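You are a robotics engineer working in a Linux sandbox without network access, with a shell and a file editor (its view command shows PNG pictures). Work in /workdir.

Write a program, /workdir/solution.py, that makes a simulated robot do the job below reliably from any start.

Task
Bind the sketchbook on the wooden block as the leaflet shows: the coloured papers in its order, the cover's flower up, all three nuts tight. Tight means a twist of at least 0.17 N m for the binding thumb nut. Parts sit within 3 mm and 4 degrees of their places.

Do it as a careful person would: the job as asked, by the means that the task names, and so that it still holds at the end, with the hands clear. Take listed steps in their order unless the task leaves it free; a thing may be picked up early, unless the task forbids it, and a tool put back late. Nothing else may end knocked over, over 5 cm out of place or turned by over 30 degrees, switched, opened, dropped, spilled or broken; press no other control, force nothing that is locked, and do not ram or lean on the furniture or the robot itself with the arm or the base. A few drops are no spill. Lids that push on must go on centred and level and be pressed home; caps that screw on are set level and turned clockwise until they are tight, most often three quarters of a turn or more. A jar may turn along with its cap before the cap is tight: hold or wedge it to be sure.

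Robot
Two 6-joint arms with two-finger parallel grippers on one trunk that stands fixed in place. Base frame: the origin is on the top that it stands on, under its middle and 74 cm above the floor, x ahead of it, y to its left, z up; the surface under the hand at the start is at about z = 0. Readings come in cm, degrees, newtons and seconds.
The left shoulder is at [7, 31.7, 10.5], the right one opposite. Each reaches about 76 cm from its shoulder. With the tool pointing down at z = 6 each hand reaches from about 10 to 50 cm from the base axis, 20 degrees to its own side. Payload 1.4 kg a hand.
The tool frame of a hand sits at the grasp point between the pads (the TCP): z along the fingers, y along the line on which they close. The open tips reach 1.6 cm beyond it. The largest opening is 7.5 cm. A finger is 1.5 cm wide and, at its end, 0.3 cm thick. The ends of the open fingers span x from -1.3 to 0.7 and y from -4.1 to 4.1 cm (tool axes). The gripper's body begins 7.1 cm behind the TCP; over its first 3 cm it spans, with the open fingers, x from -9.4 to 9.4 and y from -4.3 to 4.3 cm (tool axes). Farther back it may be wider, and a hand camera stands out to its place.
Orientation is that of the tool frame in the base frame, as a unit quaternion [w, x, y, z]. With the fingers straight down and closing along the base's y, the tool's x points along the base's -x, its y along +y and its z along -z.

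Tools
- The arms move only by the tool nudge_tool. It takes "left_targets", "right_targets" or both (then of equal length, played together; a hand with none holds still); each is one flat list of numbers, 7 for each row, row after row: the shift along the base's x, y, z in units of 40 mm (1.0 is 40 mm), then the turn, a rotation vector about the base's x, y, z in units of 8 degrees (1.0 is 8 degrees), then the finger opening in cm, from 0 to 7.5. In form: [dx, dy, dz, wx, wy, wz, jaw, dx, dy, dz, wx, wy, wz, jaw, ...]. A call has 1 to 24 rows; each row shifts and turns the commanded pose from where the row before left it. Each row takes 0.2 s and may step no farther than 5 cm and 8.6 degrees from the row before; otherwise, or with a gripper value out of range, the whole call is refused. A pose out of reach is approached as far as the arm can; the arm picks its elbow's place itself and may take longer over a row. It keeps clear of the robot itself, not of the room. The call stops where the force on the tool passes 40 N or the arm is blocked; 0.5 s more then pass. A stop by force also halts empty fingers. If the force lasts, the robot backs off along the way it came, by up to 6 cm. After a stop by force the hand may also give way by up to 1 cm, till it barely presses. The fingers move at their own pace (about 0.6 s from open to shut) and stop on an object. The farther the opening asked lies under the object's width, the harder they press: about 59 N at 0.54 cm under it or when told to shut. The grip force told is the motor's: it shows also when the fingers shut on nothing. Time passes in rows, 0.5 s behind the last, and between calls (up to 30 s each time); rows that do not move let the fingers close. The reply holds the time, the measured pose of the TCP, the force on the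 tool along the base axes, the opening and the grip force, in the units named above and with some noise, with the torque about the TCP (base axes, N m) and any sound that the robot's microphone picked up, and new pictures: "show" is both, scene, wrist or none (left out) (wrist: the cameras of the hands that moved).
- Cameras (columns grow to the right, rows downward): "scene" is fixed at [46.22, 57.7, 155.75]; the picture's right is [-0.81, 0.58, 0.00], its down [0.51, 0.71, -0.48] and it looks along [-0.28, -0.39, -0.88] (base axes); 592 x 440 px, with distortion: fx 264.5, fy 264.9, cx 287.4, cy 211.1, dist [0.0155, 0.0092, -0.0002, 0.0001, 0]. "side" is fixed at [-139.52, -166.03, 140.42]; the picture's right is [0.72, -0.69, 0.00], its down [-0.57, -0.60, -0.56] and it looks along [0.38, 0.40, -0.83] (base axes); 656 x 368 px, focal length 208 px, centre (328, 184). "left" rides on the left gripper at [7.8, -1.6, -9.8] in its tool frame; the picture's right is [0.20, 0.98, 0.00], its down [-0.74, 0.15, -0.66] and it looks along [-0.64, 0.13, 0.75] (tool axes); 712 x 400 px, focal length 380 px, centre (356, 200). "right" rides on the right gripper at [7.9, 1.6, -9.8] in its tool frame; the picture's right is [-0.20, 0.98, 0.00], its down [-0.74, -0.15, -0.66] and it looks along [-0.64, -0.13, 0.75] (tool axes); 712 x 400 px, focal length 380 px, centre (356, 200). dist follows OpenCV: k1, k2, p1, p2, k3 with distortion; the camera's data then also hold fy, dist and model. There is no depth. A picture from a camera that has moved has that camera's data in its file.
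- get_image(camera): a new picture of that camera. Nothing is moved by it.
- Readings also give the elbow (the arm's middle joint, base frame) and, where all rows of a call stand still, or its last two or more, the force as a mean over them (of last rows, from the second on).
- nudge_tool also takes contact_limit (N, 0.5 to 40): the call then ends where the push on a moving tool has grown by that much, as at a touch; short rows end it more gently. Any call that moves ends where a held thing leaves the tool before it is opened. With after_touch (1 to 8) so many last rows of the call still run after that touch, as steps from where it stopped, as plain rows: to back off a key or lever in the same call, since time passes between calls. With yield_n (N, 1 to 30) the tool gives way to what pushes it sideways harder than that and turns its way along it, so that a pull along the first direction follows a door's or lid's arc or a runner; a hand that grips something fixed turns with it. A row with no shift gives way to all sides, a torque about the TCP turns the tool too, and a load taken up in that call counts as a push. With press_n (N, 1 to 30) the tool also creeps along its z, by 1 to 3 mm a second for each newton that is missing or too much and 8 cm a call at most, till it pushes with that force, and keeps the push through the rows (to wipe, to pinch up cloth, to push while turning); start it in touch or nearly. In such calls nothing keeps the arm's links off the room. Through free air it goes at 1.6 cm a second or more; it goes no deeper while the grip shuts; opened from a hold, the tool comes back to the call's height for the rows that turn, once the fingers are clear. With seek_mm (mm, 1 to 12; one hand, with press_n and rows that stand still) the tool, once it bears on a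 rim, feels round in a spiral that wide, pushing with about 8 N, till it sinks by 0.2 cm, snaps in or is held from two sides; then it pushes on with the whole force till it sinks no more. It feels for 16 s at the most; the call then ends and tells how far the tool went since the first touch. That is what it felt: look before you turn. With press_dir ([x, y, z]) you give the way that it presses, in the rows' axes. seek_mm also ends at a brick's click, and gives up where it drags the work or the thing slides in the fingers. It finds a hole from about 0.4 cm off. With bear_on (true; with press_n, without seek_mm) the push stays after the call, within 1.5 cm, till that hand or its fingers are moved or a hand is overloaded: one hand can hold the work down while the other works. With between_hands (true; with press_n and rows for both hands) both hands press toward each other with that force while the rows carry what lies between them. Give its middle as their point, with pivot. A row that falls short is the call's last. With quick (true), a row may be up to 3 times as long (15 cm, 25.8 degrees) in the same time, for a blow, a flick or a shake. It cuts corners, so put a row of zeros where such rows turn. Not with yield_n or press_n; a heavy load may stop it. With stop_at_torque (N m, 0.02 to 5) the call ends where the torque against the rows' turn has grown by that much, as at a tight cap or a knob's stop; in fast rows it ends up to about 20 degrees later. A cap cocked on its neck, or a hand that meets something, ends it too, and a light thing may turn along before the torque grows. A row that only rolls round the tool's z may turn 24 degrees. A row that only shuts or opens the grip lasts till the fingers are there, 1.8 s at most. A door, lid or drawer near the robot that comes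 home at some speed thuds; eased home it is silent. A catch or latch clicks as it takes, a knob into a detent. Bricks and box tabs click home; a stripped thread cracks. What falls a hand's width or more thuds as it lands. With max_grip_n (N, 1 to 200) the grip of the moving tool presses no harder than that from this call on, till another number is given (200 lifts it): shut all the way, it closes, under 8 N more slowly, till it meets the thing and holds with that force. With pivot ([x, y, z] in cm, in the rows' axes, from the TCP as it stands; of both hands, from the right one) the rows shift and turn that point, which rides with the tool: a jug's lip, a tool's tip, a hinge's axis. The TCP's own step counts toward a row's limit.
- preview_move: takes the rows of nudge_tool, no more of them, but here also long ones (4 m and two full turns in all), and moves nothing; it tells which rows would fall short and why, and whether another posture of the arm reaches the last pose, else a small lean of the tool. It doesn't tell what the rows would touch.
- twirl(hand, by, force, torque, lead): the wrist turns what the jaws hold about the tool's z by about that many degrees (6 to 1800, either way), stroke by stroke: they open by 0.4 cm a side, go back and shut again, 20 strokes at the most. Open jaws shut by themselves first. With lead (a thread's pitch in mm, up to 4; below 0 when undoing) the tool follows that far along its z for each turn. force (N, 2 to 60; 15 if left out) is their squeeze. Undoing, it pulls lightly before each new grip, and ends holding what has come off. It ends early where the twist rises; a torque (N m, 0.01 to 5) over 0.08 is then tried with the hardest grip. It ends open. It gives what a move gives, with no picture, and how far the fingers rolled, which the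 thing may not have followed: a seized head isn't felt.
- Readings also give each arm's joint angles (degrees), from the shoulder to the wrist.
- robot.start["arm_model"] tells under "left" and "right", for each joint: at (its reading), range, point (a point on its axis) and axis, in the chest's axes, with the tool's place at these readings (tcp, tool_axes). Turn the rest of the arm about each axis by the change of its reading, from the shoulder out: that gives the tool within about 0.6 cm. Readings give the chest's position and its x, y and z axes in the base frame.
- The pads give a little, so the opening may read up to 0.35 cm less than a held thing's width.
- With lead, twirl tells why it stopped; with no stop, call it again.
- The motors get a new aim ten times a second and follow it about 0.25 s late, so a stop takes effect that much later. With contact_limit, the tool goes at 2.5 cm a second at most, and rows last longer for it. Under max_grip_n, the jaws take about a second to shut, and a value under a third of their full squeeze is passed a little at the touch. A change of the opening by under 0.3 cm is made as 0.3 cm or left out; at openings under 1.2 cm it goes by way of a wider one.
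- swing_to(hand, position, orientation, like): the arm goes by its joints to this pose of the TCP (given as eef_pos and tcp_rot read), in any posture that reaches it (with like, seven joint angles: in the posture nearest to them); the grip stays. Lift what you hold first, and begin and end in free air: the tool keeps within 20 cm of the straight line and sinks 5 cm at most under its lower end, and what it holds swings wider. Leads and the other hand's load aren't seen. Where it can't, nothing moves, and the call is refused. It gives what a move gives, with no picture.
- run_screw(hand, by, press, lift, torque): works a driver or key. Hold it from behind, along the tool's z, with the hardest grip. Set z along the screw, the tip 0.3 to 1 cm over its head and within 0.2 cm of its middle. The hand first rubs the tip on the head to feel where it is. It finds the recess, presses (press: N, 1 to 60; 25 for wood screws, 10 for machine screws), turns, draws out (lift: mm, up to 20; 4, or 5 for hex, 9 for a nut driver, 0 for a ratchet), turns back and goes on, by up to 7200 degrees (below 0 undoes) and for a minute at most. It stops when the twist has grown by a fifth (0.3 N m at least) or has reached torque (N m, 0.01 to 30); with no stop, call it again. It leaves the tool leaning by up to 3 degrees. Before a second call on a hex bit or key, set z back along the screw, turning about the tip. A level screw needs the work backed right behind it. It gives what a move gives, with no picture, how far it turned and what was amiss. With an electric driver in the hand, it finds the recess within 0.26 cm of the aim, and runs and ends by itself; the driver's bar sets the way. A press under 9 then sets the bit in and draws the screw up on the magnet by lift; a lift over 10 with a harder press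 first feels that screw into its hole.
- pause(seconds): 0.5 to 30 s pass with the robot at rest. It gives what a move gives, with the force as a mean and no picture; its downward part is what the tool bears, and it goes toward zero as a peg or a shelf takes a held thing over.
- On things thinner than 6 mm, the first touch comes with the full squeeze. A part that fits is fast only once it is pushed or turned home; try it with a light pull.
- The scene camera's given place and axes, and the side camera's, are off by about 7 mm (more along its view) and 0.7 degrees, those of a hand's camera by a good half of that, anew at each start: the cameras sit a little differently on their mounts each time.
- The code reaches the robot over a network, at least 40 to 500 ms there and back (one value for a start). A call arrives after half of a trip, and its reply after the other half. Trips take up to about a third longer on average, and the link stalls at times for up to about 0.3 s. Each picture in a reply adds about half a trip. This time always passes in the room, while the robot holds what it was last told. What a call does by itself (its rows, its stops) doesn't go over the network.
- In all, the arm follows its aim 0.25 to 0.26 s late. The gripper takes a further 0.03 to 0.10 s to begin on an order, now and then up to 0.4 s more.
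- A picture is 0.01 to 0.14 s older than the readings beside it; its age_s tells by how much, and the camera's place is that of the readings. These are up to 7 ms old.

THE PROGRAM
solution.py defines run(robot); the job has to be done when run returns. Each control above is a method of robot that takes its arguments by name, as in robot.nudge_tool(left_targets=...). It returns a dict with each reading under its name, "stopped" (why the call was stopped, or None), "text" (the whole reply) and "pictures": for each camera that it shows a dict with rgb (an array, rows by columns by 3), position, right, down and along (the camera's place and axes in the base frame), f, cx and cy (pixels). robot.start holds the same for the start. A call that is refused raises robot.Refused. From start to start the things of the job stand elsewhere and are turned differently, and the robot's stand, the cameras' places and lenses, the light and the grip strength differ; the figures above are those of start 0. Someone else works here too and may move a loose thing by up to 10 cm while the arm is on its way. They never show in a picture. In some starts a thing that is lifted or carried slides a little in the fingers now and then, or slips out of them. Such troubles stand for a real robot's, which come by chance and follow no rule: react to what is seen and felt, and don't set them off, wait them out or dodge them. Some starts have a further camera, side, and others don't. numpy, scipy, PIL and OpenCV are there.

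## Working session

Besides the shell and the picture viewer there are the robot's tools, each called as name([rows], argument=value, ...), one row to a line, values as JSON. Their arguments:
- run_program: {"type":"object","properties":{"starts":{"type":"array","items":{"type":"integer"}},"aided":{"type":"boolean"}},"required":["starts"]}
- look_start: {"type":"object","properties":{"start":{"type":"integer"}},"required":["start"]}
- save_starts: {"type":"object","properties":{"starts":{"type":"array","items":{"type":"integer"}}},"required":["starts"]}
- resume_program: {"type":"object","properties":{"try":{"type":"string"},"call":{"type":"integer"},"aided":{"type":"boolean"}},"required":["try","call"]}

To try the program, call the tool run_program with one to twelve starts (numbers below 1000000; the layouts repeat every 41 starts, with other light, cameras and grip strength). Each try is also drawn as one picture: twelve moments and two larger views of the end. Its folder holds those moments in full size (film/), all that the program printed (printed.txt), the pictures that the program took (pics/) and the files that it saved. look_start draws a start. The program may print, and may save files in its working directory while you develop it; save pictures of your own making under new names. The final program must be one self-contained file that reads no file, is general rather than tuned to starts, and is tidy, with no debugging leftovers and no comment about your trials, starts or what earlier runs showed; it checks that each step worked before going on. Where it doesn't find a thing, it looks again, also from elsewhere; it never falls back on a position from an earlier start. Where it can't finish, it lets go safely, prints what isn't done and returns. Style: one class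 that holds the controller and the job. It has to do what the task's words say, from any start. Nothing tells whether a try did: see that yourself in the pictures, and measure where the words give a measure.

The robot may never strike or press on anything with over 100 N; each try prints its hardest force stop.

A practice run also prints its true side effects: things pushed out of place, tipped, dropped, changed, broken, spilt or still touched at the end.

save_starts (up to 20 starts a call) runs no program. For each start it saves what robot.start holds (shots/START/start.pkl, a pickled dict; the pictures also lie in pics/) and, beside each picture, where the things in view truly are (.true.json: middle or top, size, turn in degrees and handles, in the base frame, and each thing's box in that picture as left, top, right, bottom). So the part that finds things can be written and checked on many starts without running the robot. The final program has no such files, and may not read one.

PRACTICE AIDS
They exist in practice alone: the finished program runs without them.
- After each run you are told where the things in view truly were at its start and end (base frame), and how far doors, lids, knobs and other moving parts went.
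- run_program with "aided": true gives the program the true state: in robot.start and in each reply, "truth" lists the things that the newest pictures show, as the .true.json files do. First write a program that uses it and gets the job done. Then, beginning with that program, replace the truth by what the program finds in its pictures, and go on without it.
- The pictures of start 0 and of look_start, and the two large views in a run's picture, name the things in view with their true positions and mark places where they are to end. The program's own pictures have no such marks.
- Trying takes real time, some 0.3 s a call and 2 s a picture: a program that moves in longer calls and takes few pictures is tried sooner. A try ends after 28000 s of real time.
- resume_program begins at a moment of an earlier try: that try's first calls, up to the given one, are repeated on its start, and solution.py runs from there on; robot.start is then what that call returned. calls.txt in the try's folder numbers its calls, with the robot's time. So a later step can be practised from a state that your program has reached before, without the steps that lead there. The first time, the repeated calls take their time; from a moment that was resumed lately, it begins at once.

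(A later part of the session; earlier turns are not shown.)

```bash
cd /workdir; cat src/e_job.py
```

```text
    # What the hands hold.

    def hold_at(self, hand, goal):
        """The TCP's pose that puts what the hand holds at the goal."""
        return goal @ inverse(self.held[hand][1])

    def note_held(self, hand, pose):
        self.held[hand] = (self.held[hand][0], inverse(self.tool(hand)) @ pose)

    def take(self, hand, name):
        self.held[hand] = (name, inverse(self.tool(hand)) @ self.pose_of(name))
        self.held_width[hand] = self.state[hand + "_width"]
        self.poses.pop(name, None)

    def let_go(self, hand, opening, lands=None):
        name = self.held[hand][0]
        self.poses[name] = self.pose_of(name) if lands is None else lands
        del self.held[hand]
        self.jaws(hand, opening)

    def lose(self, hand):
        name = self.held[hand][0]
        self.last_seen[name] = self.pose_of(name)
        del self.held[hand]
        return self.Failed("the %s slipped out of the %s hand" % (name, hand))

    def forget(self, name):
        self.last_seen[name] = self.poses.pop(name)

    # Getting to know the table.

    def survey_left(self):
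        """Finds the board and the loose parts, and calibrates the left arm on the board."""
        with suppress(self.Short):
            self.lift(LEFT, 4, pace=1.5)
        views = []
        for posture in SURVEY[LEFT]:
            self.swing(LEFT, posture)
            views.append(self.look(LEFT))
        if len(self.sightings[LEFT]) < 4:
            raise self.Failed("the left camera did not find the board")
        self.detect(["bar"], views)
        self.detect(NUTS, views)
        self.swing(LEFT, PARKED[LEFT])
        self.prior[RIGHT][:2] = carry(motion(self.model[LEFT][:6]), np.subtract(FOOT[RIGHT], FOOT[LEFT]))[:2]
        self.prior[RIGHT][5] = self.model[LEFT][5]
        self.doubt[RIGHT][:2] = 2.5
        self.model[RIGHT] = self.prior[RIGHT].copy()
        self.covariance[RIGHT] = np.diag(self.doubt[RIGHT] ** 2)

    def survey_right(self):
        """Calibrates the right arm on the board."""
        with suppress(self.Short):
            self.step(RIGHT, np.array([-2.0, 0, 3.0, 0, 0, 0]))
        for posture in SURVEY[RIGHT]:
            self.swing(RIGHT, posture)
            self.look(RIGHT)
        self.swing(RIGHT, PARKED[RIGHT])
        if len(self.sightings[RIGHT]) < 3:
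            raise self.Failed("the right camera did not find the board")

    def candidates(self, name, shape, views, ways, spots):
        """The resting poses that best match the edges in the views, well apart from each other."""
        scene, found = self.scene([name]), []
        spots = spots[distances(scene[1:], spots + [0, 0, 1]) > 0.5]
        visible = [in_sight(view, spots + [0, 0, 1]) for view in views]
        for view, seen in zip(views, visible):
            seen[seen] = ~hidden(scene[1:], view.camera[:3, 3], spots[seen] + [0, 0, 1])
        for way in ways:
            points, directions = outline(shape, carry(inverse(way), [0.0, 0, 40]), 1.5)
            poses = np.tile(way, (len(spots), 1, 1))
            poses[:, :3, 3] += spots
            total = np.zeros(len(spots))
            for view, seen in zip(views, visible):
                score = edge_score(view, poses[seen], points, directions, 4 if name in NUTS else 8)
                total[seen] += np.maximum(score / len(points) - 0.15, 0)
            found += [(total[k], poses[k]) for k in np.argsort(-total)[:300] if total[k] > 0]
        kept = []
        for score, pose in sorted(found, key=lambda option: -option[0]):
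            if len(kept) < 8 and all(norm(pose[:2, 3] - other[:2, 3]) > 1.5 for other in kept):
                kept.append(pose)
        return kept

    def detect(self, names, views):
        """Searches the views for parts of one kind and notes where they are."""
        name, views, fits = names[0], [view for view in views if view.located], []
        if name in NUTS:
            shape, doubt, search, share, points = NUT_FROM_AFAR, spread(0.2, (8, 8, 0.01)), {}, 0.85, 30
        else:
            shape, doubt, search = self.shapes[name], spread(0.5, (5, 5, 3)), {"tries": 1000, "step": 0.5}
            share, points = 0.75, 60
        fresh = [unexplained(view, self.scene()) for view in views]
        for ways, spots in resting_ways(name):
            for pose in self.candidates(name, shape, fresh, ways, spots):
                near = [view for view in views if in_sight(view, pose[None, :3, 3])[0]]
                fit = near and self.sight(near, name, doubt, shape, pose, **search)
                if fit and fit.share > share and fit.matched > points * min(len(views), 3):
                    fits.append(fit)
            if fits and name not in NUTS:
                break
        for fit in sorted(fits, key=lambda fit: -fit.share):
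            missing = [name for name in names if name not in self.poses]
            known = [self.poses[name][:3, 3] for name in NUTS if name in self.poses]
            if missing and (name not in NUTS or all(norm(fit.pose[:3, 3] - other) > 1.5 for other in known)):
                level = name in NUTS and fit.pose[2, 2] > np.cos(12 * DEG)
                self.poses[missing[0]] = shift(*fit.pose[:3, 3]) if level else fit.pose

    def find(self, name):
        """Looks round for a part, beginning where it was last."""
        def remoteness(posture):
            camera = self.true_camera(LEFT, self.model[LEFT], np.array(posture, float))
            local = carry(inverse(camera), self.last_seen.get(name, np.eye(4))[:3, 3] * [1, 1, 0])
            return norm(local[:2] * [1, 1.8]) / max(local[2], 1)

        views = []
        self.jaws(LEFT, WIDEST)
        for posture in sorted(SURVEY[LEFT], key=remoteness):
            if self.clearance(LEFT, np.array([posture], float))[0] > 1:
                self.swing(LEFT, posture)
                views.append(self.look(LEFT))
                if len(views) in (2, 4, 7):
                    self.detect([name], views)
                if name in self.poses:
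                    return
        self.detect([name], views)
        if name not in self.poses:
            raise self.Failed("the %s was not found" % name)

    # Picking things up from above with the left hand.

    def roomiest(self, options, opening, goals=lambda choice: [], without=(), extra=()):
        """Of (cost, TCP pose, choice) options, the choice that the left hand can come down on with most room."""
        best, chosen, things = -99, None, self.scene(without) + list(extra)
        for cost, tool, choice in sorted(options, key=lambda option: option[0]):
            if -cost < best:
                break
            if joint_room(self.solve(LEFT, tool)) < 2:
                continue
            tools = [tool, shift(0, 0, 0.5) @ tool, tool @ shift(0, 0, -2.5), tool @ shift(0, 0, -APPROACH),
                     shift(0, 0, 4) @ tool]
            joints = self.solve(LEFT, tools + goals(choice))
            room = joint_room(joints).min()
            if room > 2:
                free = self.clearance(LEFT, joints[:5], opening, without=without, extra=extra)
                between = carry(tool, [(0, -1, 0.8), (0, 1, 0.8), (1, 0, 0.8)])
                blind = np.mean([hidden(things, (pose @ MOUNT[LEFT])[:3, 3], between) for pose in tools[2:4]])
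                score = (min(room - 8, 0) / 4 + min(room - 40, 0) / 100 + 4 * min(free[1:].min() - 0.55, 0)
                         - 4 * blind - cost)
                if free.min() > -0.08 and score > best:
                    best, chosen = score, choice
        return chosen

    def choose_grasp(self, name, grasps, goals=(), without=(), extra=()):
        """The part's pose, turned in its symmetry, and a grasp that can both fetch it and put it at the goals."""
        poses = [self.poses[name] @ turn(z=yaw) for yaw in LOOSE[name].turns]
        options = [(cost, pose @ grasp, (pose, grasp)) for cost, grasp in grasps for pose in poses]
        options = [option for option in options if abs(option[1][2, 1]) < 0.3 or name not in NUTS]
        return self.roomiest(options, LOOSE[name].opening, lambda choice: [goal @ choice[1] for goal in goals],
                             without=(name, *without), extra=extra)

    def grasp(self, name, grasp):
        """Takes a part where it lies; looks twice on the way, as it may have been moved."""
        part = LOOSE[name]
        doubt = spread((0.3, 0.3, 0.1), (0.3, 0.3, 0.01) if name in NUTS else (1, 1, 2))
        self.jaws(LEFT, part.opening)
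        self.travel(LEFT, self.poses[name] @ grasp @ shift(0, 0, -APPROACH))
        for back in (2.2, 0):
            fit = self.sight([self.look(LEFT)], name, doubt, tries=1500, step=0.2)
            if fit.share < 0.6 or fit.matched < 12:
                self.forget(name)
                break
            self.poses[name] = fit.pose
            self.line(LEFT, fit.pose @ grasp @ shift(0, 0, -back), pace=0.8, within=0.07 + back / 20)
        else:
            if part.width - 0.45 < self.jaws(LEFT, 0, max_grip_n=part.force) < part.width + 0.3:
                self.take(LEFT, name)
                self.lift(LEFT, 4)
                return True
            self.forget(name)
            self.jaws(LEFT, part.opening)
        self.back_off(LEFT, 3)
        return False

    def fetch(self, name, goals=()):
        """Takes a part so that it can be put at the goals; one that lies awkwardly is first moved."""
        for _ in range(6):
            if LEFT in self.held:
                return
            if name not in self.poses:
                self.find(name)
            choice = self.choose_grasp(name, LOOSE[name].fitting, goals)
            if choice and choice[0][2, 2] > 0.96:
                self.poses[name] = choice[0]
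                self.grasp(name, choice[1])
            else:
                self.set_aside(name)
        if LEFT not in self.held:
            raise self.Failed("the %s could not be picked up" % name)

    def set_aside(self, name):
        """Moves a part to a free place on the board, where it stands upright."""
        choice = self.choose_grasp(name, LOOSE[name].moving)
        if choice is None:
            self.forget(name)
            raise self.Failed("there is no way to grasp the " + name)
        self.poses[name] = choice[0]
        if self.grasp(name, choice[1]):
            self.put_down()

    def put_down(self):
        name, in_hand = self.held[LEFT]
        part, things, options = LOOSE[name], self.scene([name, "board"]) + board_shape()[1:], []
        room = distances(things, np.array([(x, y, 2) for x, y in SPARE_PLACES]))
        for k in np.argsort(-room)[:4]:
            for lean in part.leans:
                height = part.under * np.cos(lean * DEG) + part.half * abs(np.sin(lean * DEG)) + BOARD_TOP + 0.1
                for yaw in range(-180, 180, 20):
                    level = shift(*SPARE_PLACES[k], 0) @ turn(z=yaw)
                    goal = shift(0, 0, height) @ level @ turn(y=lean)
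                    tool = goal @ inverse(in_hand)
                    cost = abs(lean) / 10 + 5 * (1 + tool[2, 2]) + max(10 - room[k], 0) / 2
                    options.append((cost, tool, (goal, shift(0, 0, BOARD_TOP + part.under) @ level)))
        choice = self.roomiest(options, part.opening, without=[name])
        if choice is None:
            raise self.Failed("there is no free place for the " + name)
        self.travel(LEFT, self.hold_at(LEFT, shift(0, 0, 3) @ choice[0]), pace=2.5)
        self.note_held(LEFT, self.watch_held(0.2, 3))
        self.line(LEFT, self.hold_at(LEFT, shift(0, 0, 0.5) @ choice[0]), pace=0.6)
        self.lift(LEFT, -0.55, pace=0.2)
        self.let_go(LEFT, part.opening, choice[1])
        self.back_off(LEFT, 4)
        fit = self.sight([self.look(LEFT)], name, spread((0.6, 0.6, 0.05), (1, 1, 0.01 if name in NUTS else 4)), tries=3000)
        self.poses[name] = fit.pose
        if fit.share < 0.6:
            self.forget(name)

    def align(self, hand, goal, watch, within, lever=PITCH, rounds=6):
        """Brings what the hand holds to the goal; watch gives the pose at which it is seen."""
        for attempt in range(rounds + 1):
            pose = watch()
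            self.note_held(hand, pose)
            rest = gap(pose, goal)
            off = np.abs(rest[:2]).max() + lever * abs(rest[5])
            if off < within and abs(rest[2]) < 0.15 or attempt == rounds or norm(rest[:2]) > 3:
                break
            way = self.way_to(hand, self.hold_at(hand, goal))
            self.step(hand, way * (1 if norm(rest[:3]) > 0.3 else 0.7), pace=0.6)
        if off > 0.6:
            raise self.Failed("the %s could not be lined up" % self.held[hand][0])

    def slip_in(self, hand, goal, watch, points, below):
        """Lowers a part until these points of it are below a height; where it stays on a rim, it feels round."""
        self.line(hand, self.hold_at(hand, goal), pace=0.2, corrections=0)
        for radius in (0.2, 0.35, 0):
            pose = watch()
            self.note_held(hand, pose)
            if carry(pose, points)[:, 2].max() < below:
                return
            if radius:
                angles = np.linspace(0, 2 * np.pi, 11)
                circle = np.vstack([(0, 0), radius * np.c_[np.cos(angles), np.sin(angles)], (0, 0)])
                self.step(hand, gap(pose, goal) * [1, 1, 0, 0, 0, 1])
                self.play(hand, [np.r_[change, 0, 0, 0, 0] for change in np.diff(circle, axis=0)])
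        raise self.Failed("the %s did not slip into its place" % self.held[hand][0])

    def sight_widely(self, view, name, doubt, wide, least, shape=None, step=0.2):
        """A part's pose; it is sought more widely where it is not plainly seen at the expected place."""
        fit = self.sight([view], name, doubt, shape, tries=2000, step=step)
        if fit.share < 0.7:
            wider = self.sight([view], name, wide, shape, tries=10000, step=step)
            fit = wider if wider.share > fit.share + 0.12 else fit
        if fit.share < least:
            raise self.Failed("the %s is not seen where it should be" % name)
        return fit.pose

    def watch_held(self, along, about_):
        """Where the left camera sees the part in the left hand; it may have slid in the fingers."""
        name = self.held[LEFT][0]
        turns = np.array([1, 1, 0.01 if name in NUTS else 1])
        return self.sight_widely(self.look(LEFT), name, spread(along, about_ * turns), spread(0.4, 8 * turns), 0.45)

    def watch_posts(self):
        """Looks down on the block and notes where the posts' tips are."""
        self.travel(LEFT, WATCH @ inverse(MOUNT[LEFT]))
        self.jaws(LEFT, WIDEST)
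        view = self.look(LEFT)
        self.poses["bar"] = SEAT
        self.poses["bar"] = self.sight_widely(view, "bar", spread((0.12, 0.12, 0.01), (0.01, 0.01, 0.5)),
                                              spread((0.6, 0.15, 0.01), (0.01, 0.01, 1)), 0.4, TIPS, 0.06)
        return view

    # The post bar.

    def seat_bar(self):
        self.fetch("bar", [SEAT, shift(0, 0, 3) @ SEAT])
        self.travel(LEFT, self.hold_at(LEFT, shift(0, 0, 3) @ SEAT), pace=2.5)
        self.align(LEFT, shift(0, 0, 1.5) @ SEAT, partial(self.watch_held, 0.3, 2), 0.15)
        closely = partial(self.watch_held, 0.1, 0.5)
        self.align(LEFT, shift(0, 0, 0.65) @ SEAT, closely, 0.06)
        self.slip_in(LEFT, shift(0, 0, -0.25) @ SEAT, closely, [(0, -PITCH, 0), (0, PITCH, 0)], SEAT[2, 3] + 0.22)
        self.let_go(LEFT, LOOSE["bar"].opening, SEAT)
        self.back_off(LEFT, 4)
        fit = self.sight([self.look(LEFT)], "bar", spread(0.2, 2), tries=1500)
        self.poses["bar"] = fit.pose
        rest = gap(SEAT, fit.pose)
        if fit.share < 0.55:
            self.forget("bar")
        if fit.share < 0.55 or norm(rest[:2]) > 0.3 or rest[2] > 0.2 or norm(rest[3:]) > 3 * DEG:
            raise self.Failed("the bar does not sit in its groove")

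    def clear_nuts(self):
        """Moves the nuts that the finished stack would put out of reach."""
        for name in NUTS:
            if (name in self.poses and self.choose_grasp(name, LOOSE[name].moving)
                    and not self.choose_grasp(name, LOOSE[name].fitting, without=ORDER, extra=FINISHED)):
                self.set_aside(name)
                if name not in self.poses:
                    self.find(name)
                    raise self.Failed("the %s was not where it had been" % name)

    # The covers and papers.

    def draw_sheet(self, name):
        """The left hand lifts a sheet out of the rack by its inner top corner."""
        self.poses[name] = slot_pose(*SLOTS[name])
        self.jaws(LEFT, SHEET_OPENING)
        self.travel(LEFT, self.poses[name] @ LEFT_GRASP @ shift(0, 0, -APPROACH))
        fit = self.sight([self.look(LEFT)], name, spread((0.02, 0.05, 0.15), (0.3, 1.5, 0.1)))
        if fit.share < 0.5:
            raise self.Failed("the %s is not in its rack" % name)
        self.poses[name] = fit.pose
        self.line(LEFT, fit.pose @ LEFT_GRASP, pace=1)
        if self.jaws(LEFT, 0, max_grip_n=200) < thickness(name) / 3:
            self.jaws(LEFT, SHEET_OPENING)
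            self.back_off(LEFT, APPROACH)
            raise self.Failed("the left hand missed the " + name)
        self.take(LEFT, name)
        foot = carry(fit.pose, [SHEET_WIDTH / 2, 0, 0])
        way = [shift(0, 0, up) @ about(foot, [0, 0, 0, 0, -lean * DEG, 0]) @ fit.pose
               for up, lean in ((0, 0), (1.9, 1), (3.8, 2), (6, 11), (10, 18), (15.5, 30))]
        self.through(LEFT, [self.hold_at(LEFT, pose) for pose in way], pace=1.2)

    def pass_sheet(self, name):
        """The right hand takes the sheet over by the edge that will overhang the block."""
        self.travel(LEFT, self.hold_at(LEFT, HANDOVER), pace=2.5)
        self.jaws(RIGHT, SHEET_OPENING)
        self.travel(RIGHT, self.pose_of(name) @ SHEET_VIEW, within=1)
        fit = self.sight([self.look(RIGHT)], name, spread(0.6, 3), tries=3000)
        if fit.share < 0.5:
            raise self.Failed("the %s is not seen in the left hand" % name)
        self.note_held(LEFT, fit.pose)
        self.travel(RIGHT, fit.pose @ RIGHT_GRASP @ shift(0, 0, -5))
        self.line(RIGHT, fit.pose @ RIGHT_GRASP, pace=1, within=0.2)
        if self.jaws(RIGHT, 0) < thickness(name) / 3:
            self.jaws(RIGHT, SHEET_OPENING)
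            self.back_off(RIGHT, 5)
            raise self.Failed("the right hand missed the " + name)
        self.take(RIGHT, name)
        del self.held[LEFT]
        self.jaws(LEFT, SHEET_OPENING)
        self.step(LEFT, np.r_[5 * fit.pose[:3, 1], 0, 0, 0])

    def watch_sheet(self, name, along, about_):
        shape = self.shapes[name] + holes(SHEET_HOLES, thickness(name))
        return self.sight_widely(self.snap(LEFT), name, spread(along, about_), spread(1, 6), 0.45, shape, 0.25)

    def thread_sheet(self, name, stack):
        """The right hand slips the sheet over the posts while the left camera watches from above."""
        self.watch_posts()
        bar, thick = self.poses["bar"], thickness(name)
        tips = carry(bar, [0, 0, POST_TOP])[2]
        drop = np.clip(tips - 1 - thick - stack, 0.2, 1.2)
        tilt = np.arcsin((1.55 - drop) / (SHEET_WIDTH / 2 + SHEET_HOLES)) / DEG
        closely = partial(self.watch_sheet, name, 0.15, 0.7)

        def over(posts, height, lean=tilt):
            return shift(0, 0, height + thick / 2 - posts[2, 3]) @ posts @ turn(y=lean) @ shift(-SHEET_HOLES, 0, 0)

        self.travel(RIGHT, self.hold_at(RIGHT, over(bar, tips + 3)), pace=2.5)
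        self.align(RIGHT, over(bar, tips + 1.2), partial(self.watch_sheet, name, 0.6, 3), 0.3)
        self.align(RIGHT, over(bar, tips + 0.35), closely, 0.07)
        self.slip_in(RIGHT, over(bar, tips - 0.8), closely, [(SHEET_HOLES, 0, -thick / 2)], tips - 0.25)
        for height in np.linspace(tips - 0.8, stack + drop, int((tips - 0.8 - stack - drop) / 1.2) + 2)[1:]:
            self.line(RIGHT, self.hold_at(RIGHT, over(SEAT, height)), pace=0.3, corrections=0)
            self.note_held(RIGHT, closely())
        self.threaded.append(name)
        self.let_go(RIGHT, thick + 0.7, over(SEAT, stack, 0))

    def leave_sheet(self):
        """Draws the right hand out from under the sheet, turning it away from the left arm's foot."""
        tool = self.tool(RIGHT)
        ends = [shift(-2.8, -3.1, 0) @ about(carry(tool, [0, 0, FINGERTIP]), [0, 0, 0, 0, 0, yaw * DEG]) @ tool
                for yaw in (0, 8, 16)]
        free = self.clearance(RIGHT, self.solve(RIGHT, ends), without=ORDER + ("stack",))
        end = ends[np.argmax(np.minimum(free, 1))]
        self.through(RIGHT, [tool, end, shift(0, -0.5, 4) @ end], pace=0.6)

    def lay_sheet(self, name):
        stack = BLOCK_TOP + sum(thickness(below) for below in ORDER[:ORDER.index(name)])
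        if name not in self.threaded:
            if not self.held:
                self.draw_sheet(name)
            if LEFT in self.held:
                self.pass_sheet(name)
            else:
                self.travel(RIGHT, self.hold_at(RIGHT, HANDOVER), pace=2.5)
            self.thread_sheet(name, stack)
            self.leave_sheet()
        self.swing(RIGHT, PARKED[RIGHT])
        pose, top = self.watch_sheet(name, (0.15, 0.15, 0.2), (0.5, 1.5, 0.5)), stack + thickness(name)
        if carry(pose, [SHEET_HOLES, 0, thickness(name) / 2])[2] > top + 0.5:
            self.poses[name] = pose
            self.tamp(top)
            raise self.Failed("the %s had not slid down" % name)
        del self.poses[name]
        self.poses["stack"] = shift(pose[0, 3], pose[1, 3], (BLOCK_TOP + top) / 2) @ turn(z=heading(pose))
        self.shapes["stack"] = sheet_shape(top - BLOCK_TOP)

    def tamp(self, top):
        """Pushes whatever hangs on the posts down with the shut left fingers."""
        self.jaws(LEFT, 0.3)
        for y in (-PITCH / 2, PITCH / 2):
            above = shift(GROOVE_X, y, STACK_TOP + 2.5) @ pinch(0, 10, 0)
            self.travel(LEFT, above)
            self.lift(LEFT, top - STACK_TOP - 2.7, pace=0.3, contact_limit=10)
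            self.line(LEFT, above)
        self.watch_posts()

    # The spine strip.

    def lay_strip(self):
        if "strip" not in self.threaded:
            self.thread_strip()
        fit = self.sight([self.watch_posts()], "strip", spread((0.1, 0.1, 0.15), 0.5))
        if fit.share < 0.6:
            self.threaded.remove("strip")
            self.forget("strip")
            raise self.Failed("the strip does not lie on the cover")
        self.poses["strip"] = fit.pose

    def thread_strip(self):
        if LEFT not in self.held:
            self.watch_posts()
        bar = self.poses["bar"]
        tips = carry(bar, [0, 0, POST_TOP])[2]

        def over(height):
            return shift(0, 0, height + STRIP_THICK / 2 - bar[2, 3]) @ bar @ turn(y=-4)

        closely = partial(self.watch_held, 0.1, 0.5)
        self.fetch("strip", [over(STACK_TOP), over(tips + 2)])
        self.travel(LEFT, self.hold_at(LEFT, over(tips + 2)), pace=2.5)
        self.align(LEFT, over(tips + 1), partial(self.watch_held, 0.3, 2), 0.2)
        self.align(LEFT, over(tips + 0.3), closely, 0.07)
        self.slip_in(LEFT, over(STACK_TOP + 0.2), closely, [(0, 0, -STRIP_THICK / 2)], tips - 0.25)
        self.threaded.append("strip")
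        self.let_go(LEFT, 3.2, over(STACK_TOP) @ turn(y=4))
        self.back_off(LEFT, 3)

    # The nuts.

    def start_nut(self, name, post):
        """Sets a nut on a post's tip and gives it a first turn."""
        tip = carry(self.poses["bar"], [0, post, POST_TOP])
        on_tip = shift(*tip) @ shift(0, 0, NUT_HEIGHT / 2) @ turn(z=NUT_START)
        self.fetch(name, [on_tip @ shift(0, 0, 2), on_tip @ turn(z=STROKE_END - NUT_START)])
        self.travel(LEFT, self.hold_at(LEFT, shift(0, 0, 2) @ on_tip), pace=2.5)
        self.align(LEFT, shift(0, 0, 1) @ on_tip, partial(self.watch_held, 0.15, 1), 0.2, 0)
        closely = partial(self.watch_held, 0.08, 0.3)
        self.align(LEFT, shift(0, 0, 0.4) @ on_tip, closely, 0.06, 0)
        self.slip_in(LEFT, shift(0, 0, -0.5) @ on_tip, closely, [(0, 0, -NUT_HEIGHT / 2)], tip[2] - 0.12)
        tool, self.poses[name] = self.tool(LEFT), shift(0, 0, -0.35) @ on_tip
        del self.held[LEFT]
        self.through(LEFT, [about(tip, [0, 0, 0, 0, 0, yaw * DEG]) @ tool
                            for yaw in np.linspace(0, STROKE_END - NUT_START, 14)], press_n=2, press_dir=[0, 0, -1])
        self.jaws(LEFT, NUT_OPENING)
        fit = self.sight([self.look(LEFT)], name, spread(0.15, (2, 2, 0.01)), tries=1500, step=0.12)
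        self.poses[name] = fit.pose
        rest = gap(on_tip, fit.pose)
        if fit.share < 0.55 or norm(rest[:2]) > 0.3 or rest[2] > -0.05 or norm(rest[3:5]) > 8 * DEG:
            if fit.share < 0.55:
                self.forget(name)
            raise self.Failed("the %s did not take to its post" % name)

    def on_nut(self, name, yaw):
        """The TCP's pose for turning a nut that sits on its post."""
        return shift(*self.poses[name][:2, 3], STACK_TOP + STRIP_THICK + NUT_HEIGHT / 2 + 0.05) @ turn(z=yaw) @ NUT_GRASP

    def turn_nut(self, name, start, end, **options):
        """Swings the hand about the nut's axis from one heading to another."""
        yaws = np.linspace(start, end, int(abs(end - start) / 8) + 2)
        return self.through(LEFT, [self.on_nut(name, yaw) for yaw in yaws], **options)

    def hand_yaw(self):
        return heading(self.tool(LEFT) @ inverse(NUT_GRASP))

    def regrip(self, name, force):
        self.jaws(LEFT, NUT_OPENING)
        if norm(gap(self.tool(LEFT), self.on_nut(name, 0))[:3]) > 2:
            self.travel(LEFT, self.on_nut(name, 0) @ shift(0, 0, -2.5))
            self.line(LEFT, self.on_nut(name, 0), pace=0.6, corrections=0)
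        self.turn_nut(name, self.hand_yaw(), STROKE_START)
        self.line(LEFT, self.on_nut(name, STROKE_START), within=0.1, corrections=1)
        if self.jaws(LEFT, 0, max_grip_n=force) < 1.9:
            raise self.Failed("the fingers missed the " + name)

    def release_nut(self):
        self.jaws(LEFT, NUT_OPENING)
        self.back_off(LEFT, 3)

    def run_down(self, name):
        """Turns a nut stroke by stroke until it begins to press the stack."""
        for _ in range(18):
            self.regrip(name, LOOSE[name].force)
            if not self.turn_nut(name, STROKE_START, STROKE_END, stop_at_torque=0.12):
                return self.release_nut()
        raise self.Failed("the %s does not run down" % name)

    def tighten(self, name):
        """Turns a nut on in small steps until it is hard on its seat, well beyond the twist that is asked for."""
        for twist in (0.55, 0.55, 0.55, 0.55, 0.45, 0.35):
            self.regrip(name, 50)
            for yaw in range(STROKE_START, STROKE_END, -7):
                self.turn_nut(name, yaw, yaw - 7)
                if self.state["left_ft_torque"][2] > twist:
                    return self.release_nut()
        raise self.Failed("the %s does not come tight" % name)

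    # The whole job.

    def steps(self):
        steps = [("survey", self.survey_left), ("survey", self.survey_right), ("post bar", self.seat_bar),
                 ("clearing the nuts", self.clear_nuts)]
        steps += [(name, partial(self.lay_sheet, name)) for name in ORDER] + [("spine strip", self.lay_strip)]
        for name, post in zip(NUTS, POSTS):
            steps += [(name, partial(self.start_nut, name, post)), ("running down " + name, partial(self.run_down, name))]
        return steps + [("tightening " + name, partial(self.tighten, name)) for name in NUTS]

    def recover(self):
        """Opens empty fingers and raises a hand that is close to something."""
        for hand in FOOT:
            if hand not in self.held and self.opening[hand] < 0.5:
                self.jaws(hand, self.state[hand + "_width"] + 1)
            if self.clearance(hand, self.joints(hand)[None], load=self.held.get(hand))[0] < 1:
                with suppress(self.Short):
                    self.lift(hand, 3.5)

    def attempt(self, step):
        for tries_left in (3, 2, 1, 0):
            try:
                return step()
            except self.Failed as trouble:
                print("Trouble: %s." % trouble)
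                self.recover()
                if not tries_left:
                    raise

    def withdraw(self):
        """Lowers whatever is still held on to what lies below, and takes the hands away."""
        for hand in (RIGHT, LEFT):
            with suppress(self.Failed, self.robot.Refused):
                if hand in self.held:
                    for _ in range(4):
                        self.lift(hand, -max(self.clearance(hand, self.joints(hand)[None], load=self.held[hand])[0], 0))
                    self.let_go(hand, self.state[hand + "_width"] + 1)
                    self.back_off(hand, 4)
                self.swing(hand, PARKED[hand])

    def work(self):
        steps = self.steps()
        try:
            while steps:
                self.attempt(steps[0][1])
                del steps[0]
        except (self.Failed, self.robot.Refused) as trouble:
            print("Stopped, as %s. Not done: %s." % (trouble, ", ".join(title for title, _ in steps)))
        self.withdraw()


def run(robot):
    Binder(robot).work()
```

```bash
cd /workdir; cat devrun.py; echo ------; cat devtools.py; echo ------; cat k6.py; echo ------; cat k7.py; echo -----; cat k2.py; echo ----; cat lg.py; cat solution.py
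```

```text
import sys,pickle,time,os,traceback
from devtools import *
class Abort(Exception): pass
class Proxy:
    cap=2300
    def __init__(s,robot,n=0):
        s.r=robot; s.start=robot.start; s.Refused=robot.Refused; s.n=n; s.truth={}; s.f=open('dev.log','w'); s.upd(robot.start); s.t=0
    def upd(s,r):
        if r.get('truth'): s.last=r['truth']
    def log(s,*a): print('%3d'%s.n,*a,file=s.f,flush=True)
    def __getattr__(s,k):
        fn=getattr(s.r,k)
        def call(**kw):
            try: r=fn(**kw)
            except Exception as e: s.log('REFUSED',k,e); raise
            s.n+=1; s.upd(r); s.t=r.get('t',s.t)
            extra=[l for l in r.get('text','').split('\n') if l and not l.startswith(('t:','left_','right_','chest','head','stops so far','stopped in','left joints allow','right joints allow'))] if k!='get_image' else []
            if r.get('stopped') or extra: s.log('  !!',k,r.get('stopped'),extra)
            if s.t>getattr(s,'cap',2300): raise Abort('time')
            return r
        return call
class Dev(Binder):
    def log(s,*a): s.robot.log(*a)
    def tr(s,name):
        key={'bar':'post bar','strip':'spine strip','block':'binding block'}.get(name,'binding thumb nut' if 'nut' in name else name+' block' if 'paper' in name else name)
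        return [t for t in getattr(s.robot,'last',[]) if t['name']==key]
    def B(s):
        if not hasattr(s,'_B'): t=s.tr('block')[0]['centre']; s._B=np.array([t[0],t[1],0])
        return s._B
    def trs(s,name):
        try: return ' truth '+' '.join('%s y%.0f t%.0f'%(np.array(t['centre'])-s.B(),t['yaw'],t['tilt']) for t in s.tr(name)) if s.tr(name) else ''
        except Exception: return ''
    def snap(s,hand):
        v=super().snap(hand); v.n=s.robot.n; s.keep(v); return v
    def keep(s,v):
        os.makedirs('views',exist_ok=True)
        pickle.dump(dict(view={k:x for k,x in vars(v).items() if k not in('image','distances','rgb','free')},poses={n:s.pose_of(n) for n in list(s.poses)+[h[0] for h in s.held.values()]},model=s.model[v.hand],truth=getattr(s.robot,'last',None),free=np.packbits(v.free)),open('views/%04d.pkl'%v.n,'wb'))
    def locate(s,v):
        c=v.camera; f=super().locate(v); s.log('locate',v.hand,'%.2f %d'%(f.share,f.matched),'' if v.located else 'NO',f6(gap(c,v.camera))); s.keep(v); return f
    def sight(s,views,name,doubt,shape=None,expected=None,**kw):
        if getattr(s,'quiet',0): return super().sight(views,name,doubt,shape,expected,**kw)
        e=s.pose_of(name) if expected is None else expected; f=super().sight(views,name,doubt,shape,expected,**kw); v=views[-1]
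        s.log('sight',name,'%.2f %d'%(f.share,f.matched),'at',f6(gap(np.eye(4),f.pose)),'d',f6(gap(e,f.pose))+s.trs(name)); s.keep(v)
        os.makedirs('ov',exist_ok=True); im=overlay(v,shape or s.shapes[name],f.pose,s.scene([name]),s=2,step=.3); cv2.imwrite('ov/%04d_%s.jpg'%(v.n,name.replace(' ','_')),im); return f
    def detect(s,names,views):
        s.quiet=1; t=time.process_time(); super().detect(names,views); s.quiet=0
        s.log('detect',len(views),'%.0fs'%(time.process_time()-t),[(n,f6(gap(np.eye(4),s.poses[n])) if n in s.poses else None) for n in names],s.trs(names[0]))
    def attempt(s,step):
        def logged():
            try: return step()
            except s.Failed as e:
                s.log('TROUBLE',e); s.nt=getattr(s,'nt',0)+1
                if s.nt>7: raise Abort('troubles')
                raise
        super().attempt(logged); s.mark(getattr(step,'args',[getattr(step,'__name__','')])[0])
    def through(s,h,P,*a,**k):
        r=super().through(h,P,*a,**k); s.log(' through',h,len(P),'err',f6(gap(P[-1],s.tool(h))),s.stat(h),'g',s.state[h+'_gripper_force']); return r
    def stat(s,h): return 'F%s T%s w%.2f'%(np.round(s.state[h+'_contact_force'],0),np.array(s.state[h+'_ft_torque']),s.state[h+'_width'])
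    def line(s,h,pose,*a,**k):
        s.inl=1; r=super().line(h,pose,*a,**k); s.inl=0; s.log(' line',h,pose[:3,3],'err',f6(gap(pose,s.tool(h))),s.stat(h),'room %.0f'%joint_room(s.joints(h))); return r
    def step(s,h,c,*a,**k):
        t=s.tool(h); r=super().step(h,c,*a,**k)
        if not getattr(s,'inl',0): s.log(' step',h,f6(c),'went',f6(gap(t,s.tool(h))),s.stat(h))
        return r
    def route(s,h,g,*a,**k):
        t=time.time(); r=super().route(h,g,*a,**k); s.log(' route',h,len(r)-2,'vias to',g.round(),'%.1fs'%(time.time()-t)); return r
    def jaws(s,h,o,**k):
        r=super().jaws(h,o,**k); s.log(' jaws',h,o,s.stat(h),'g',s.state[h+'_gripper_force']); return r
    def mark(s,tag):
        s.log('MARK',tag,'t',s.robot.t)
        pickle.dump({k:v for k,v in vars(s).items() if k!='robot'},open('state_%d.pkl'%s.robot.n,'wb'))
    @classmethod
    def resume(c,robot,run,n):
        s=c.__new__(c); s.__dict__.update(pickle.load(open('/workdir/runs/%s/state_%d.pkl'%(run,n),'rb'))); s.robot=Proxy(robot,n)
        if 'left_eef_pos' in robot.start: s.state=robot.start
        return s
def which(robot):
    """the 019 run with this layout"""
    import json
    for r in (82,83,84,85,87,88,89,90,91,92,93):
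        if json.load(open('/workdir/runs/019_start%d/pics/000_left.json'%r))['position']==[round(float(x),2) for x in robot.start['pictures']['left']['position']]: return r
def after_survey(cls,robot):
    r=which(robot); s=cls.resume(robot,'019_start%d'%r,39); s.robot.n=0; s.start=r
    s.state=robot.start; s.opening={h:WIDEST for h in FOOT}
    with suppress(s.Short): s.lift(LEFT,4,pace=1.5)
    with suppress(s.Short): s.step(RIGHT,np.array([-2.0,0,3.0,0,0,0]))
    s.swing(LEFT,PARKED[LEFT]); s.swing(RIGHT,PARKED[RIGHT]); s.robot.get_image(camera='scene'); s.B()
    return s
------
import job, numpy as np, cv2
from job import *
np.set_printoptions(precision=2,suppress=True,linewidth=170)
def f6(x): return '[%s | %s]'%(' '.join('%.2f'%v for v in x[:3]),' '.join('%.2f'%v for v in x[3:]/DEG))
def overlay(view,shape,pose=np.eye(4),others=(),s=1,step=.4,im=None,mask=True):
    if im is None:
        im=(255*(view.rgb[:,:,::-1]/255.)**.75).astype(np.uint8)
        if mask: im[view.free==0]=im[view.free==0]*[1,.75,.75]+[0,0,0]
        im=cv2.resize(im,None,fx=s,fy=s,interpolation=cv2.INTER_CUBIC)
    P,D=seen_edges(view,shape,pose,list(others),step)
    if len(P):
        u,n,_=edge_geometry(view,pose,P,D,np.zeros(3)); o,w=nearby_edges(view,u,n,2); g=((np.abs(o)<1)&(w>.2)).any(1)
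        for p,k in zip(u,g): cv2.circle(im,(int((p[0]+.5)*s),int((p[1]+.5)*s)),1 if s>1 else 1,(0,255,0) if k else (0,0,255),-1)
    return im
class Fake:
    def __init__(s,start): s.start=start; s.pic=None
    def get_image(s,camera): return {'pictures':{camera:s.pic}}
import pickle,glob
def loadview(run,n):
    d=pickle.load(open('/workdir/runs/%s/views/%04d.pkl'%(run,n),'rb')); v=SimpleNamespace(**d['view'])
    v.rgb=cv2.imread(picfile(run,n))[:,:,::-1].copy()
    v.image=cv2.GaussianBlur(v.rgb.astype(np.float32),(0,0),.6); v.distances=None; v.free=np.unpackbits(d['free']).reshape(400,712); v.poses=d['poses']; v.truth=d['truth']; v.model=d['model']
    return v

import os
def picfile(run,n):
    R='/workdir/runs/%s/'%run; vs=sorted(int(f[:4]) for f in os.listdir(R+'views'))
    ps=sorted((f for f in os.listdir(R+'pics') if f.endswith('png') and not f.startswith('000')),key=lambda f:int(f.split('_')[0]))
    ps=ps[len(ps)-len(vs):] if len(ps)>len(vs) else ps
    return R+'pics/'+ps[vs.index(n)]
------
from devtools import *
import sys
KEY=lambda n: n+' block' if 'paper' in n else n
def drops(run):
    out=[]
    for l in open('runs/%s/dev.log'%run):
        if 'DROP' in l:
            p=l.split('DROP ')[1]; n=p.split(' [')[0].rsplit(' ',1)[0]; x=np.array([float(t) for t in p.split('[')[1].replace('|','').replace(']','').split()]); x[3:]*=DEG; out.append((n,motion(x)))
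    return out
def tour(run): return [loadview(run,n) for n in sorted(int(f[:4]) for f in os.listdir('runs/%s/views'%run))[2:]]
def truth(vs,n):
    B=[t for v in vs for t in v.truth if t['name']=='binding block'][0]['centre']
    t=[t for v in vs for t in v.truth if t['name']==KEY(n)]
    return (np.array(t[-1]['centre'])-[B[0],B[1],0],t[-1]['yaw'],t[-1]['tilt'],t[-1]['foot_top_z']) if t else None
RUNS=['020_start%d'%r for r in (82,83,84,85,87,88,89,90,91,93)]
if __name__=='__main__':
  ims=[]
  for run in RUNS:
    vs=tour(run)
    for n,P in drops(run):
        t=truth(vs,n); print(run,n,'h %.0f'%(P[2,3]-6.8),t)
        if t is None or abs(t[0][2]-6.8)<.15: continue
        v=min(vs,key=lambda v:norm((project(v,t[0][None])[0]-[356,150])*[1,1.5])); u=project(v,t[0][None])[0]
        im=(255*(v.rgb[:,:,::-1]/255.)**.75).astype(np.uint8); x=int(np.clip(u[0]-180,0,712-360)); y=int(np.clip(u[1]-140,0,400-280)); im=im[y:y+280,x:x+360].copy()
        cv2.putText(im,'%s %s t%d'%(run[-2:],n[:6],t[2]),(4,16),0,.55,(0,255,255),2); ims.append(im)
  while len(ims)%4: ims.append(ims[0]*0)
  cv2.imwrite('m.png',np.vstack([np.hstack(ims[i:i+4]) for i in range(0,len(ims),4)]))
------
from k6 import *
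import time
st=pickle.load(open('shots/0/start.pkl','rb'))
def load(run):
    b=Binder.__new__(Binder); b.__dict__.update(pickle.load(open('runs/019_%s/state_39.pkl'%run[4:],'rb'))); vs=tour(run); D=drops(run)
    for n,P in D: b.last_seen[n]=P; del b.poses[n]
    for v in vs: v.located=True
    return b,vs,D
def search(b,name,views,N=300000,log=0):
    rnd=np.random.default_rng(0)
    fresh=[unexplained(v,b.scene()) for v in views]
    pts,dirs=outline(sheet_shape(0),np.array([0,0,40.]),3.5)
    def maps(v,w):
        near=np.maximum(0,1-v.distances/np.float32(w)); return np.array([(p-cv2.blur(p,(61,61))-.1)*v.free for p in near])
    def score(P,M):
        tot=0
        for v,m in zip(fresh,M):
            into=(inverse(v.camera)@P).astype(np.float32); s=pixels(v,carry(into,pts.astype(np.float32))); a=pixels(v,carry(into,(pts+.1*dirs).astype(np.float32)))-s
            way=np.round(np.arctan2(a[...,1],a[...,0])*8/np.pi).astype(int)%8
            tot=tot+m[way,np.round(s[...,1]).clip(0,399).astype(int),np.round(s[...,0]).clip(0,711).astype(int)].sum(-1)
        return tot
    P=motion(np.c_[np.zeros((N,3)),Rotation.random(N,0).as_rotvec()])
    low=np.abs(P[:,2,:2])@[5.9,7.4]
    P[:,:2,3]=b.last_seen[name][:2,3]+rnd.normal(0,8,(N,2)); P[:,2,3]=low+rnd.uniform(0,4.5,N)
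    for w,keep,sig in ((22,1500,1.0),(16,600,.7),(11,300,.45),(8,150,.3),(5,150,.15),(4,150,0)):
        M=[maps(v,w) for v in fresh]
        s=np.concatenate([score(p,M) for p in np.array_split(P,len(P)//2000+1)]); o=np.argsort(-s)[:keep]; P=P[o]; s=s[o]
        if sig:
            J=rnd.normal(0,1,(keep*40,6))*spread(sig,7*sig); J[::40]=0; P=np.repeat(P,40,0)@motion(J)
    return P,s
if __name__=='__main__':
  for run in RUNS[int(sys.argv[1])::2]:
    b,vs,D=load(run)
    for n,P0 in D:
        t=truth(vs,n); t0=time.time()
        def rem(v): l=carry(inverse(v.camera),P0[:3,3]*[1,1,0]+[0,0,4]); return norm(l[:2]*[1,1.8])/max(l[2],1)
        views=sorted(vs,key=rem)[:5]
        P,s=search(b,n,views)
        f=b.sight(views,n,spread(.3,2),expected=P[0])
        print(run,n,'%.1f'%s[0],'share %.2f %d'%(f.share,f.matched),'err',f.pose[:3,3]-t[0],'tilt %.0f/%d'%(np.degrees(np.arccos(f.pose[2,2])),t[2]),'%.0fs'%(time.time()-t0),flush=True)
-----
from f4 import *
rng=np.random.default_rng(1)
def rad(q): return norm(link_frames(q)[4][:2,3])
for b in BS:
    b.poses['bar']=SEAT; b.poses['stack']=shift(-2.1,0,7.7); b.shapes['stack']=sheet_shape(3.6); b.opening={LEFT:2.6,RIGHT:2.6}; b.shapes['x']=sheet_shape(.5)
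def mkH(p): return shift(*p[:3])@turn(z=p[3])@turn(y=p[4])@turn(x=p[5])
def ev(b,H):
    ql=[b.solve(LEFT,H@shift(0,d,0)@LEFT_GRASP) for d in (0,5)]
    qr=[b.solve(RIGHT,H@g) for g in (RIGHT_GRASP,RIGHT_GRASP@shift(0,0,-5),SHEET_VIEW)]
    return min(joint_room(q) for q in ql+qr),max(abs(q[4]) for q in ql+qr),ql,qr
def sc(p,full=False):
    H=mkH(p); out=[]
    for b in BS:
        room,sw,ql,qr=ev(b,H)
        if not room>5: return None
        out.append((room,sw,min(map(rad,ql+qr))))
        if full: print([q.round() for q in ql+qr])
    o=np.array(out); r=(o[:,0].min(),o[:,1].max(),o[:,2].min())
    if not full and (r[1]>55 or r[2]<9): return None
    cl=[];pc=[]
    for b in BS:
        room,sw,ql,qr=ev(b,H); setq(b,RIGHT,qr[0]); setq(b,LEFT,ql[0])
        b.poses['x']=H
        cl.append(min(b.clearance(LEFT,np.array(ql),without=['x']).min(),b.clearance(RIGHT,np.array(qr),without=['x']).min(),(distances(b.scene(['x'])+KEEP_OUT,carry(H,shape_balls(b.shapes['x'])[:,:3]))).min()))
        w=b.solve(LEFT,WATCH@inverse(MOUNT[LEFT])); pc.append(b.clearance(LEFT,np.linspace(ql[1],w,16))[1:].min()); del b.poses['x']
    return r+(min(cl),min(pc))
def val(r): return min(r[0]-20,0)/5+min(35-r[1],0)/10+min(r[2]-15,0)/2+min(r[3]-3,0)*2+min(r[4]-2.2,0)
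if __name__=='__main__':
  print(sc([-2,-16,24,30,20,0],1))
  res=[]
  for i in range(7000):
    if i<4000: p=rng.uniform([-4,-24,18,0,-10,-40],[10,0,34,70,70,40]).round()
    else: res.sort(key=lambda r:-r[0]); p=(res[rng.integers(min(len(res),8))][1]+rng.normal(0,[1,1.5,1.5,4,4,4])).round()
    if i>4600: break
    r=sc(p)
    if r: res.append((val(r),p,np.round(r,1)))
  for r in sorted(res,key=lambda r:-r[0])[:12]: print('%.2f'%r[0],r[1],r[2])
  sc(res[0][1],1)
----
import sys,re
run,a,b=sys.argv[1],int(sys.argv[2]),int(sys.argv[3]); w=int(sys.argv[4]) if len(sys.argv)>4 else 230
for l in open('runs/%s/dev.log'%run):
    try: n=int(l[:4].split()[0])
    except Exception: continue
    l=re.sub(r'''["'](left|right) joints allow[^]]*\]["']''','',l.rstrip())
    if a<=n<=b and not l.endswith('None []'): print(re.sub(r'  +',' ',l)[:w])
import sys; sys.path.insert(0,'/workdir')
from devrun import *
class A(Dev):
    cut=None
    def through(s,h,P,pace=1.5,**k):
        if s.cut is None: return super().through(h,P,pace,**k)
        c,s.cut=s.cut,None; i=int(c)
        if i<len(P)-1:
            g=gap(P[i],P[i+1])*(c-i); M=P[i].copy(); M[:3,:3]=motion(np.r_[0,0,0,g[3:]])[:3,:3]@M[:3,:3]; M[:3,3]+=g[:3]; P=P[:i+1]+[M]
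        super().through(h,P,pace,**k)
        name=s.held[h][0]
        if c>5:
            q=s.joints(h); s.swing(h,q+(s.solve(h,s.hold_at(h,HANDOVER))-q)*(c-5)*.4)
        s.log('DROP',name,'%.1f'%c,f6(gap(np.eye(4),s.pose_of(name)))); s.lose(h); s.jaws(h,thickness(name)+.5); s.robot.pause(seconds=1); s.jaws(h,3); s.lift(h,3)
    def tour(s):
        s.jaws(LEFT,WIDEST)
        for p in SURVEY[LEFT]:
            with suppress(s.Failed): s.swing(LEFT,p); s.look(LEFT)
def run(robot):
    s=after_survey(A,robot); rng=np.random.default_rng(s.start)
    try:
        s.poses['bar']=s.poses['bar']
        for side in (1,-1):
            names=[n for n in ORDER if SLOTS[n][1]==side]; n=names[rng.integers(4)]
            s.cut=rng.uniform(2,5.6)
            with suppress(s.Failed): s.draw_sheet(n)
        s.tour()
        q=np.array(PARKED[LEFT],float); M=shift(*FOOT[LEFT])@link_frames(q)[6]; x,y,z,w=Rotation.from_matrix(M[:3,:3]).as_quat(); t=s.robot.t
        s.log('joints',s.joints(LEFT),s.state['left_joint angles'])
        s.state=s.robot.swing_to(hand=LEFT,position=M[:3,3].tolist(),orientation=[w,x,y,z],like=[q[0],q[1],0,q[2],q[3],90+q[4],q[5]])
        s.log('swung',s.joints(LEFT),s.robot.t-t,s.state['text'][-300:])
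    except Exception: traceback.print_exc(limit=-3,file=sys.stdout)
    print('t',s.robot.t)
```

```bash
cd /workdir; python3 lg.py 020_start92 0 60 200 | head -40; python3 lg.py 019_start92 0 9999 200 | grep -n -B8 -A3 "slipped" | head -50
```

```text
 1 step left [0.00 0.00 4.00 | 0.00 0.00 0.00] went [-0.08 0.13 4.05 | 0.11 0.00 0.12] F[ 0. -1. -2.] T[0.02 0.01 0.03] w7.50
 2 step right [-2.00 0.00 3.00 | 0.00 0.00 0.00] went [-2.09 0.06 2.67 | 0.00 0.10 -0.00] F[-0. -0. -2.] T[ 0.01 -0.03 -0.01] w7.50
 2 route left 0 vias to [ 60. -15. 92. 75. 0. 0.] 0.0s
 3 route right 0 vias to [ 25. -25. 120. 15. 0. 90.] 0.0s
 6 jaws left 2.6 F[-1. -0. -1.] T[0.03 0.02 0.01] w2.62 g 0.1
 6 route left 0 vias to [ 26. 37. 50. 75. 33. -60.] 0.0s
 8 line left [ 4.8 16.55 15.61] err [0.02 0.01 -0.12 | -0.02 0.01 0.36] F[-3. -2. -1.] T[-0.03 -0.01 0.03] w2.62 room 13
 9 locate left 0.89 489 [0.05 -0.20 -0.14 | -0.06 -0.03 -0.28]
 9 sight pink paper 0.93 229 at [4.80 25.50 6.80 | -127.11 -0.01 127.44] d [-0.00 0.00 0.00 | 0.01 0.15 0.00] truth [ 4.8 25.5 6.8] y90 t90
 12 line left [ 4.81 19.7 11.1 ] err [-0.03 -0.01 -0.07 | -0.32 0.16 -0.03] F[5. 3. 1.] T[0.01 0.08 0.02] w2.62 room 24
 13 jaws left 0 F[-1. -1. 0.] T[ 0.05 -0.03 0. ] w0.42 g 54.8
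 14 through left 4 err [-0.13 -0.13 -0.04 | -0.49 0.29 0.29] F[4. 2. 1.] T[-0.04 0.05 0.02] w0.42 g 54.5
 14 DROP pink paper 2.3 [4.16 25.34 11.07 | 131.27 -0.17 -122.36]
 15 jaws left 1.0 F[-0. 0. -1.] T[0.02 0.01 0.04] w1.02 g 0.0
 17 jaws left 3 F[3. 1. 1.] T[ 0.03 0.01 -0.02] w3.02 g 0.0
 18 step left [0.00 0.00 3.00 | 0.00 0.00 0.00] went [0.02 0.19 3.20 | 0.44 -0.79 0.11] F[-5. -2. -3.] T[ 0.02 -0.03 0.01] w3.02
 19 jaws left 2.6 F[1. 1. 1.] T[ 0.02 0.01 -0.05] w2.62 g 0.1
 19 route left 0 vias to [ -4. 1. 98. 79. -34. 85.] 0.1s
 22 locate left 0.91 595 [-0.00 0.16 -0.07 | 0.08 0.13 0.10]
 22 sight blue paper 0.99 246 at [-7.20 -25.50 6.81 | 0.06 89.96 -0.05] d [0.00 -0.00 0.01 | 0.01 -0.04 -0.07] truth [ -7.2 -25.5 6.8] y90 t90
 24 line left [ -7.19 -19.7 11.11] err [-0.08 0.04 -0.06 | -0.20 0.07 -0.12] F[-2. 0. -0.] T[0.02 0.04 0. ] w2.62 room 24
 25 jaws left 0 F[-1. 0. 0.] T[ 0.02 0.01 -0.02] w0.42 g 55.0
 26 through left 5 err [-1.84 0.46 -1.42 | 2.16 6.09 -0.01] F[ 0. -4. -18.] T[ 0.55 0.57 -0.58] w0.47 g 54.7
 26 DROP blue paper 3.3 [-10.80 -24.88 11.97 | 1.91 83.21 1.42]
 27 jaws left 1.0 F[ 0. -2. -1.] T[ 0.1 0.05 -0.02] w0.95 g 0.1
 29 jaws left 3 F[-1. 0. -1.] T[ 0.05 -0.03 0.05] w3.05 g 0.1
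 30 step left [0.00 0.00 3.00 | 0.00 0.00 0.00] went [0.22 -0.00 3.17 | -0.24 -0.38 0.09] F[-2. -0. -2.] T[ 0.03 -0.05 0.07] w3.05
 31 jaws left 7.5 F[1. 0. 2.] T[0.04 0. 0. ] w7.50 g 0.0
 31 route left 0 vias to [ 20. 0. 82. 85. -40. -90.] 0.1s
 34 locate left 0.30 322 NO [0.00 0.00 0.00 | 0.00 0.00 0.00]
 34 route left 0 vias to [ 45. 0. 82. 85. -40. -90.] 0.0s
 36 locate left 0.41 485 NO [0.00 0.00 0.00 | 0.00 0.00 0.00]
 36 route left 0 vias to [ 70. 0. 82. 85. -40. -90.] 0.0s
 38 locate left 0.41 554 NO [0.00 0.00 0.00 | 0.00 0.00 0.00]
 38 route left 0 vias to [100. 20. 70. 85. -50. -85.] 0.0s
 40 locate left 0.68 546 [0.98 -1.00 -0.09 | -1.27 0.11 2.30]
 40 route left 0 vias to [ 90. -20. 110. 80. -35. -65.] 0.0s
 42 locate left 0.44 290 NO [0.00 0.00 0.00 | 0.00 0.00 0.00]
 42 route left 0 vias to [ 80. -5. 80. 85. -20. -65.] 0.0s
 44 locate left 0.33 91 NO [0.00 0.00 0.00 | 0.00 0.00 0.00]
294-287 MARK pink paper t 503.8
295-288 jaws left 2.6 F[-1. -2. -2.] T[ 0.05 -0.05 -0.02] w2.62 g 0.1
296-288 route left 0 vias to [ -4. 1. 98. 79. -34. 85.] 0.1s
297-291 locate left 0.92 550 [0.00 0.12 -0.02 | 0.09 0.00 0.04]
298-291 sight blue paper 0.99 245 at [-7.19 -25.51 6.81 | 0.06 89.84 -0.04] d [0.01 -0.01 0.01 | 0.01 -0.16 -0.06] truth [ -7.2 -25.5 6.8] y90 t90
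299-293 line left [ -7.2 -19.71 11.11] err [-0.05 -0.05 -0.08 | -0.04 0.24 -0.17] F[ 1. -0. 0.] T[ 0.02 -0.01 -0.03] w2.62 room 24
300-294 jaws left 0 F[-1. 1. 0.] T[ 0.03 -0.02 -0.02] w0.42 g 54.5
301-295 !! nudge_tool stopped in row 15 (left hand): the held thing left the tool; the commanded pose is now the measured one []
302:295 TROUBLE the blue paper slipped out of the left hand
303-296 jaws left 1.0 F[ 0. -0. -1.] T[0.04 0. 0.01] w1.00 g 0.0
304-297 jaws left 2.6 F[ 0. -1. -1.] T[ 0.02 -0.02 -0.02] w2.60 g 0.0
305-297 route left 0 vias to [ -4. 1. 98. 79. -34. 85.] 0.0s
```

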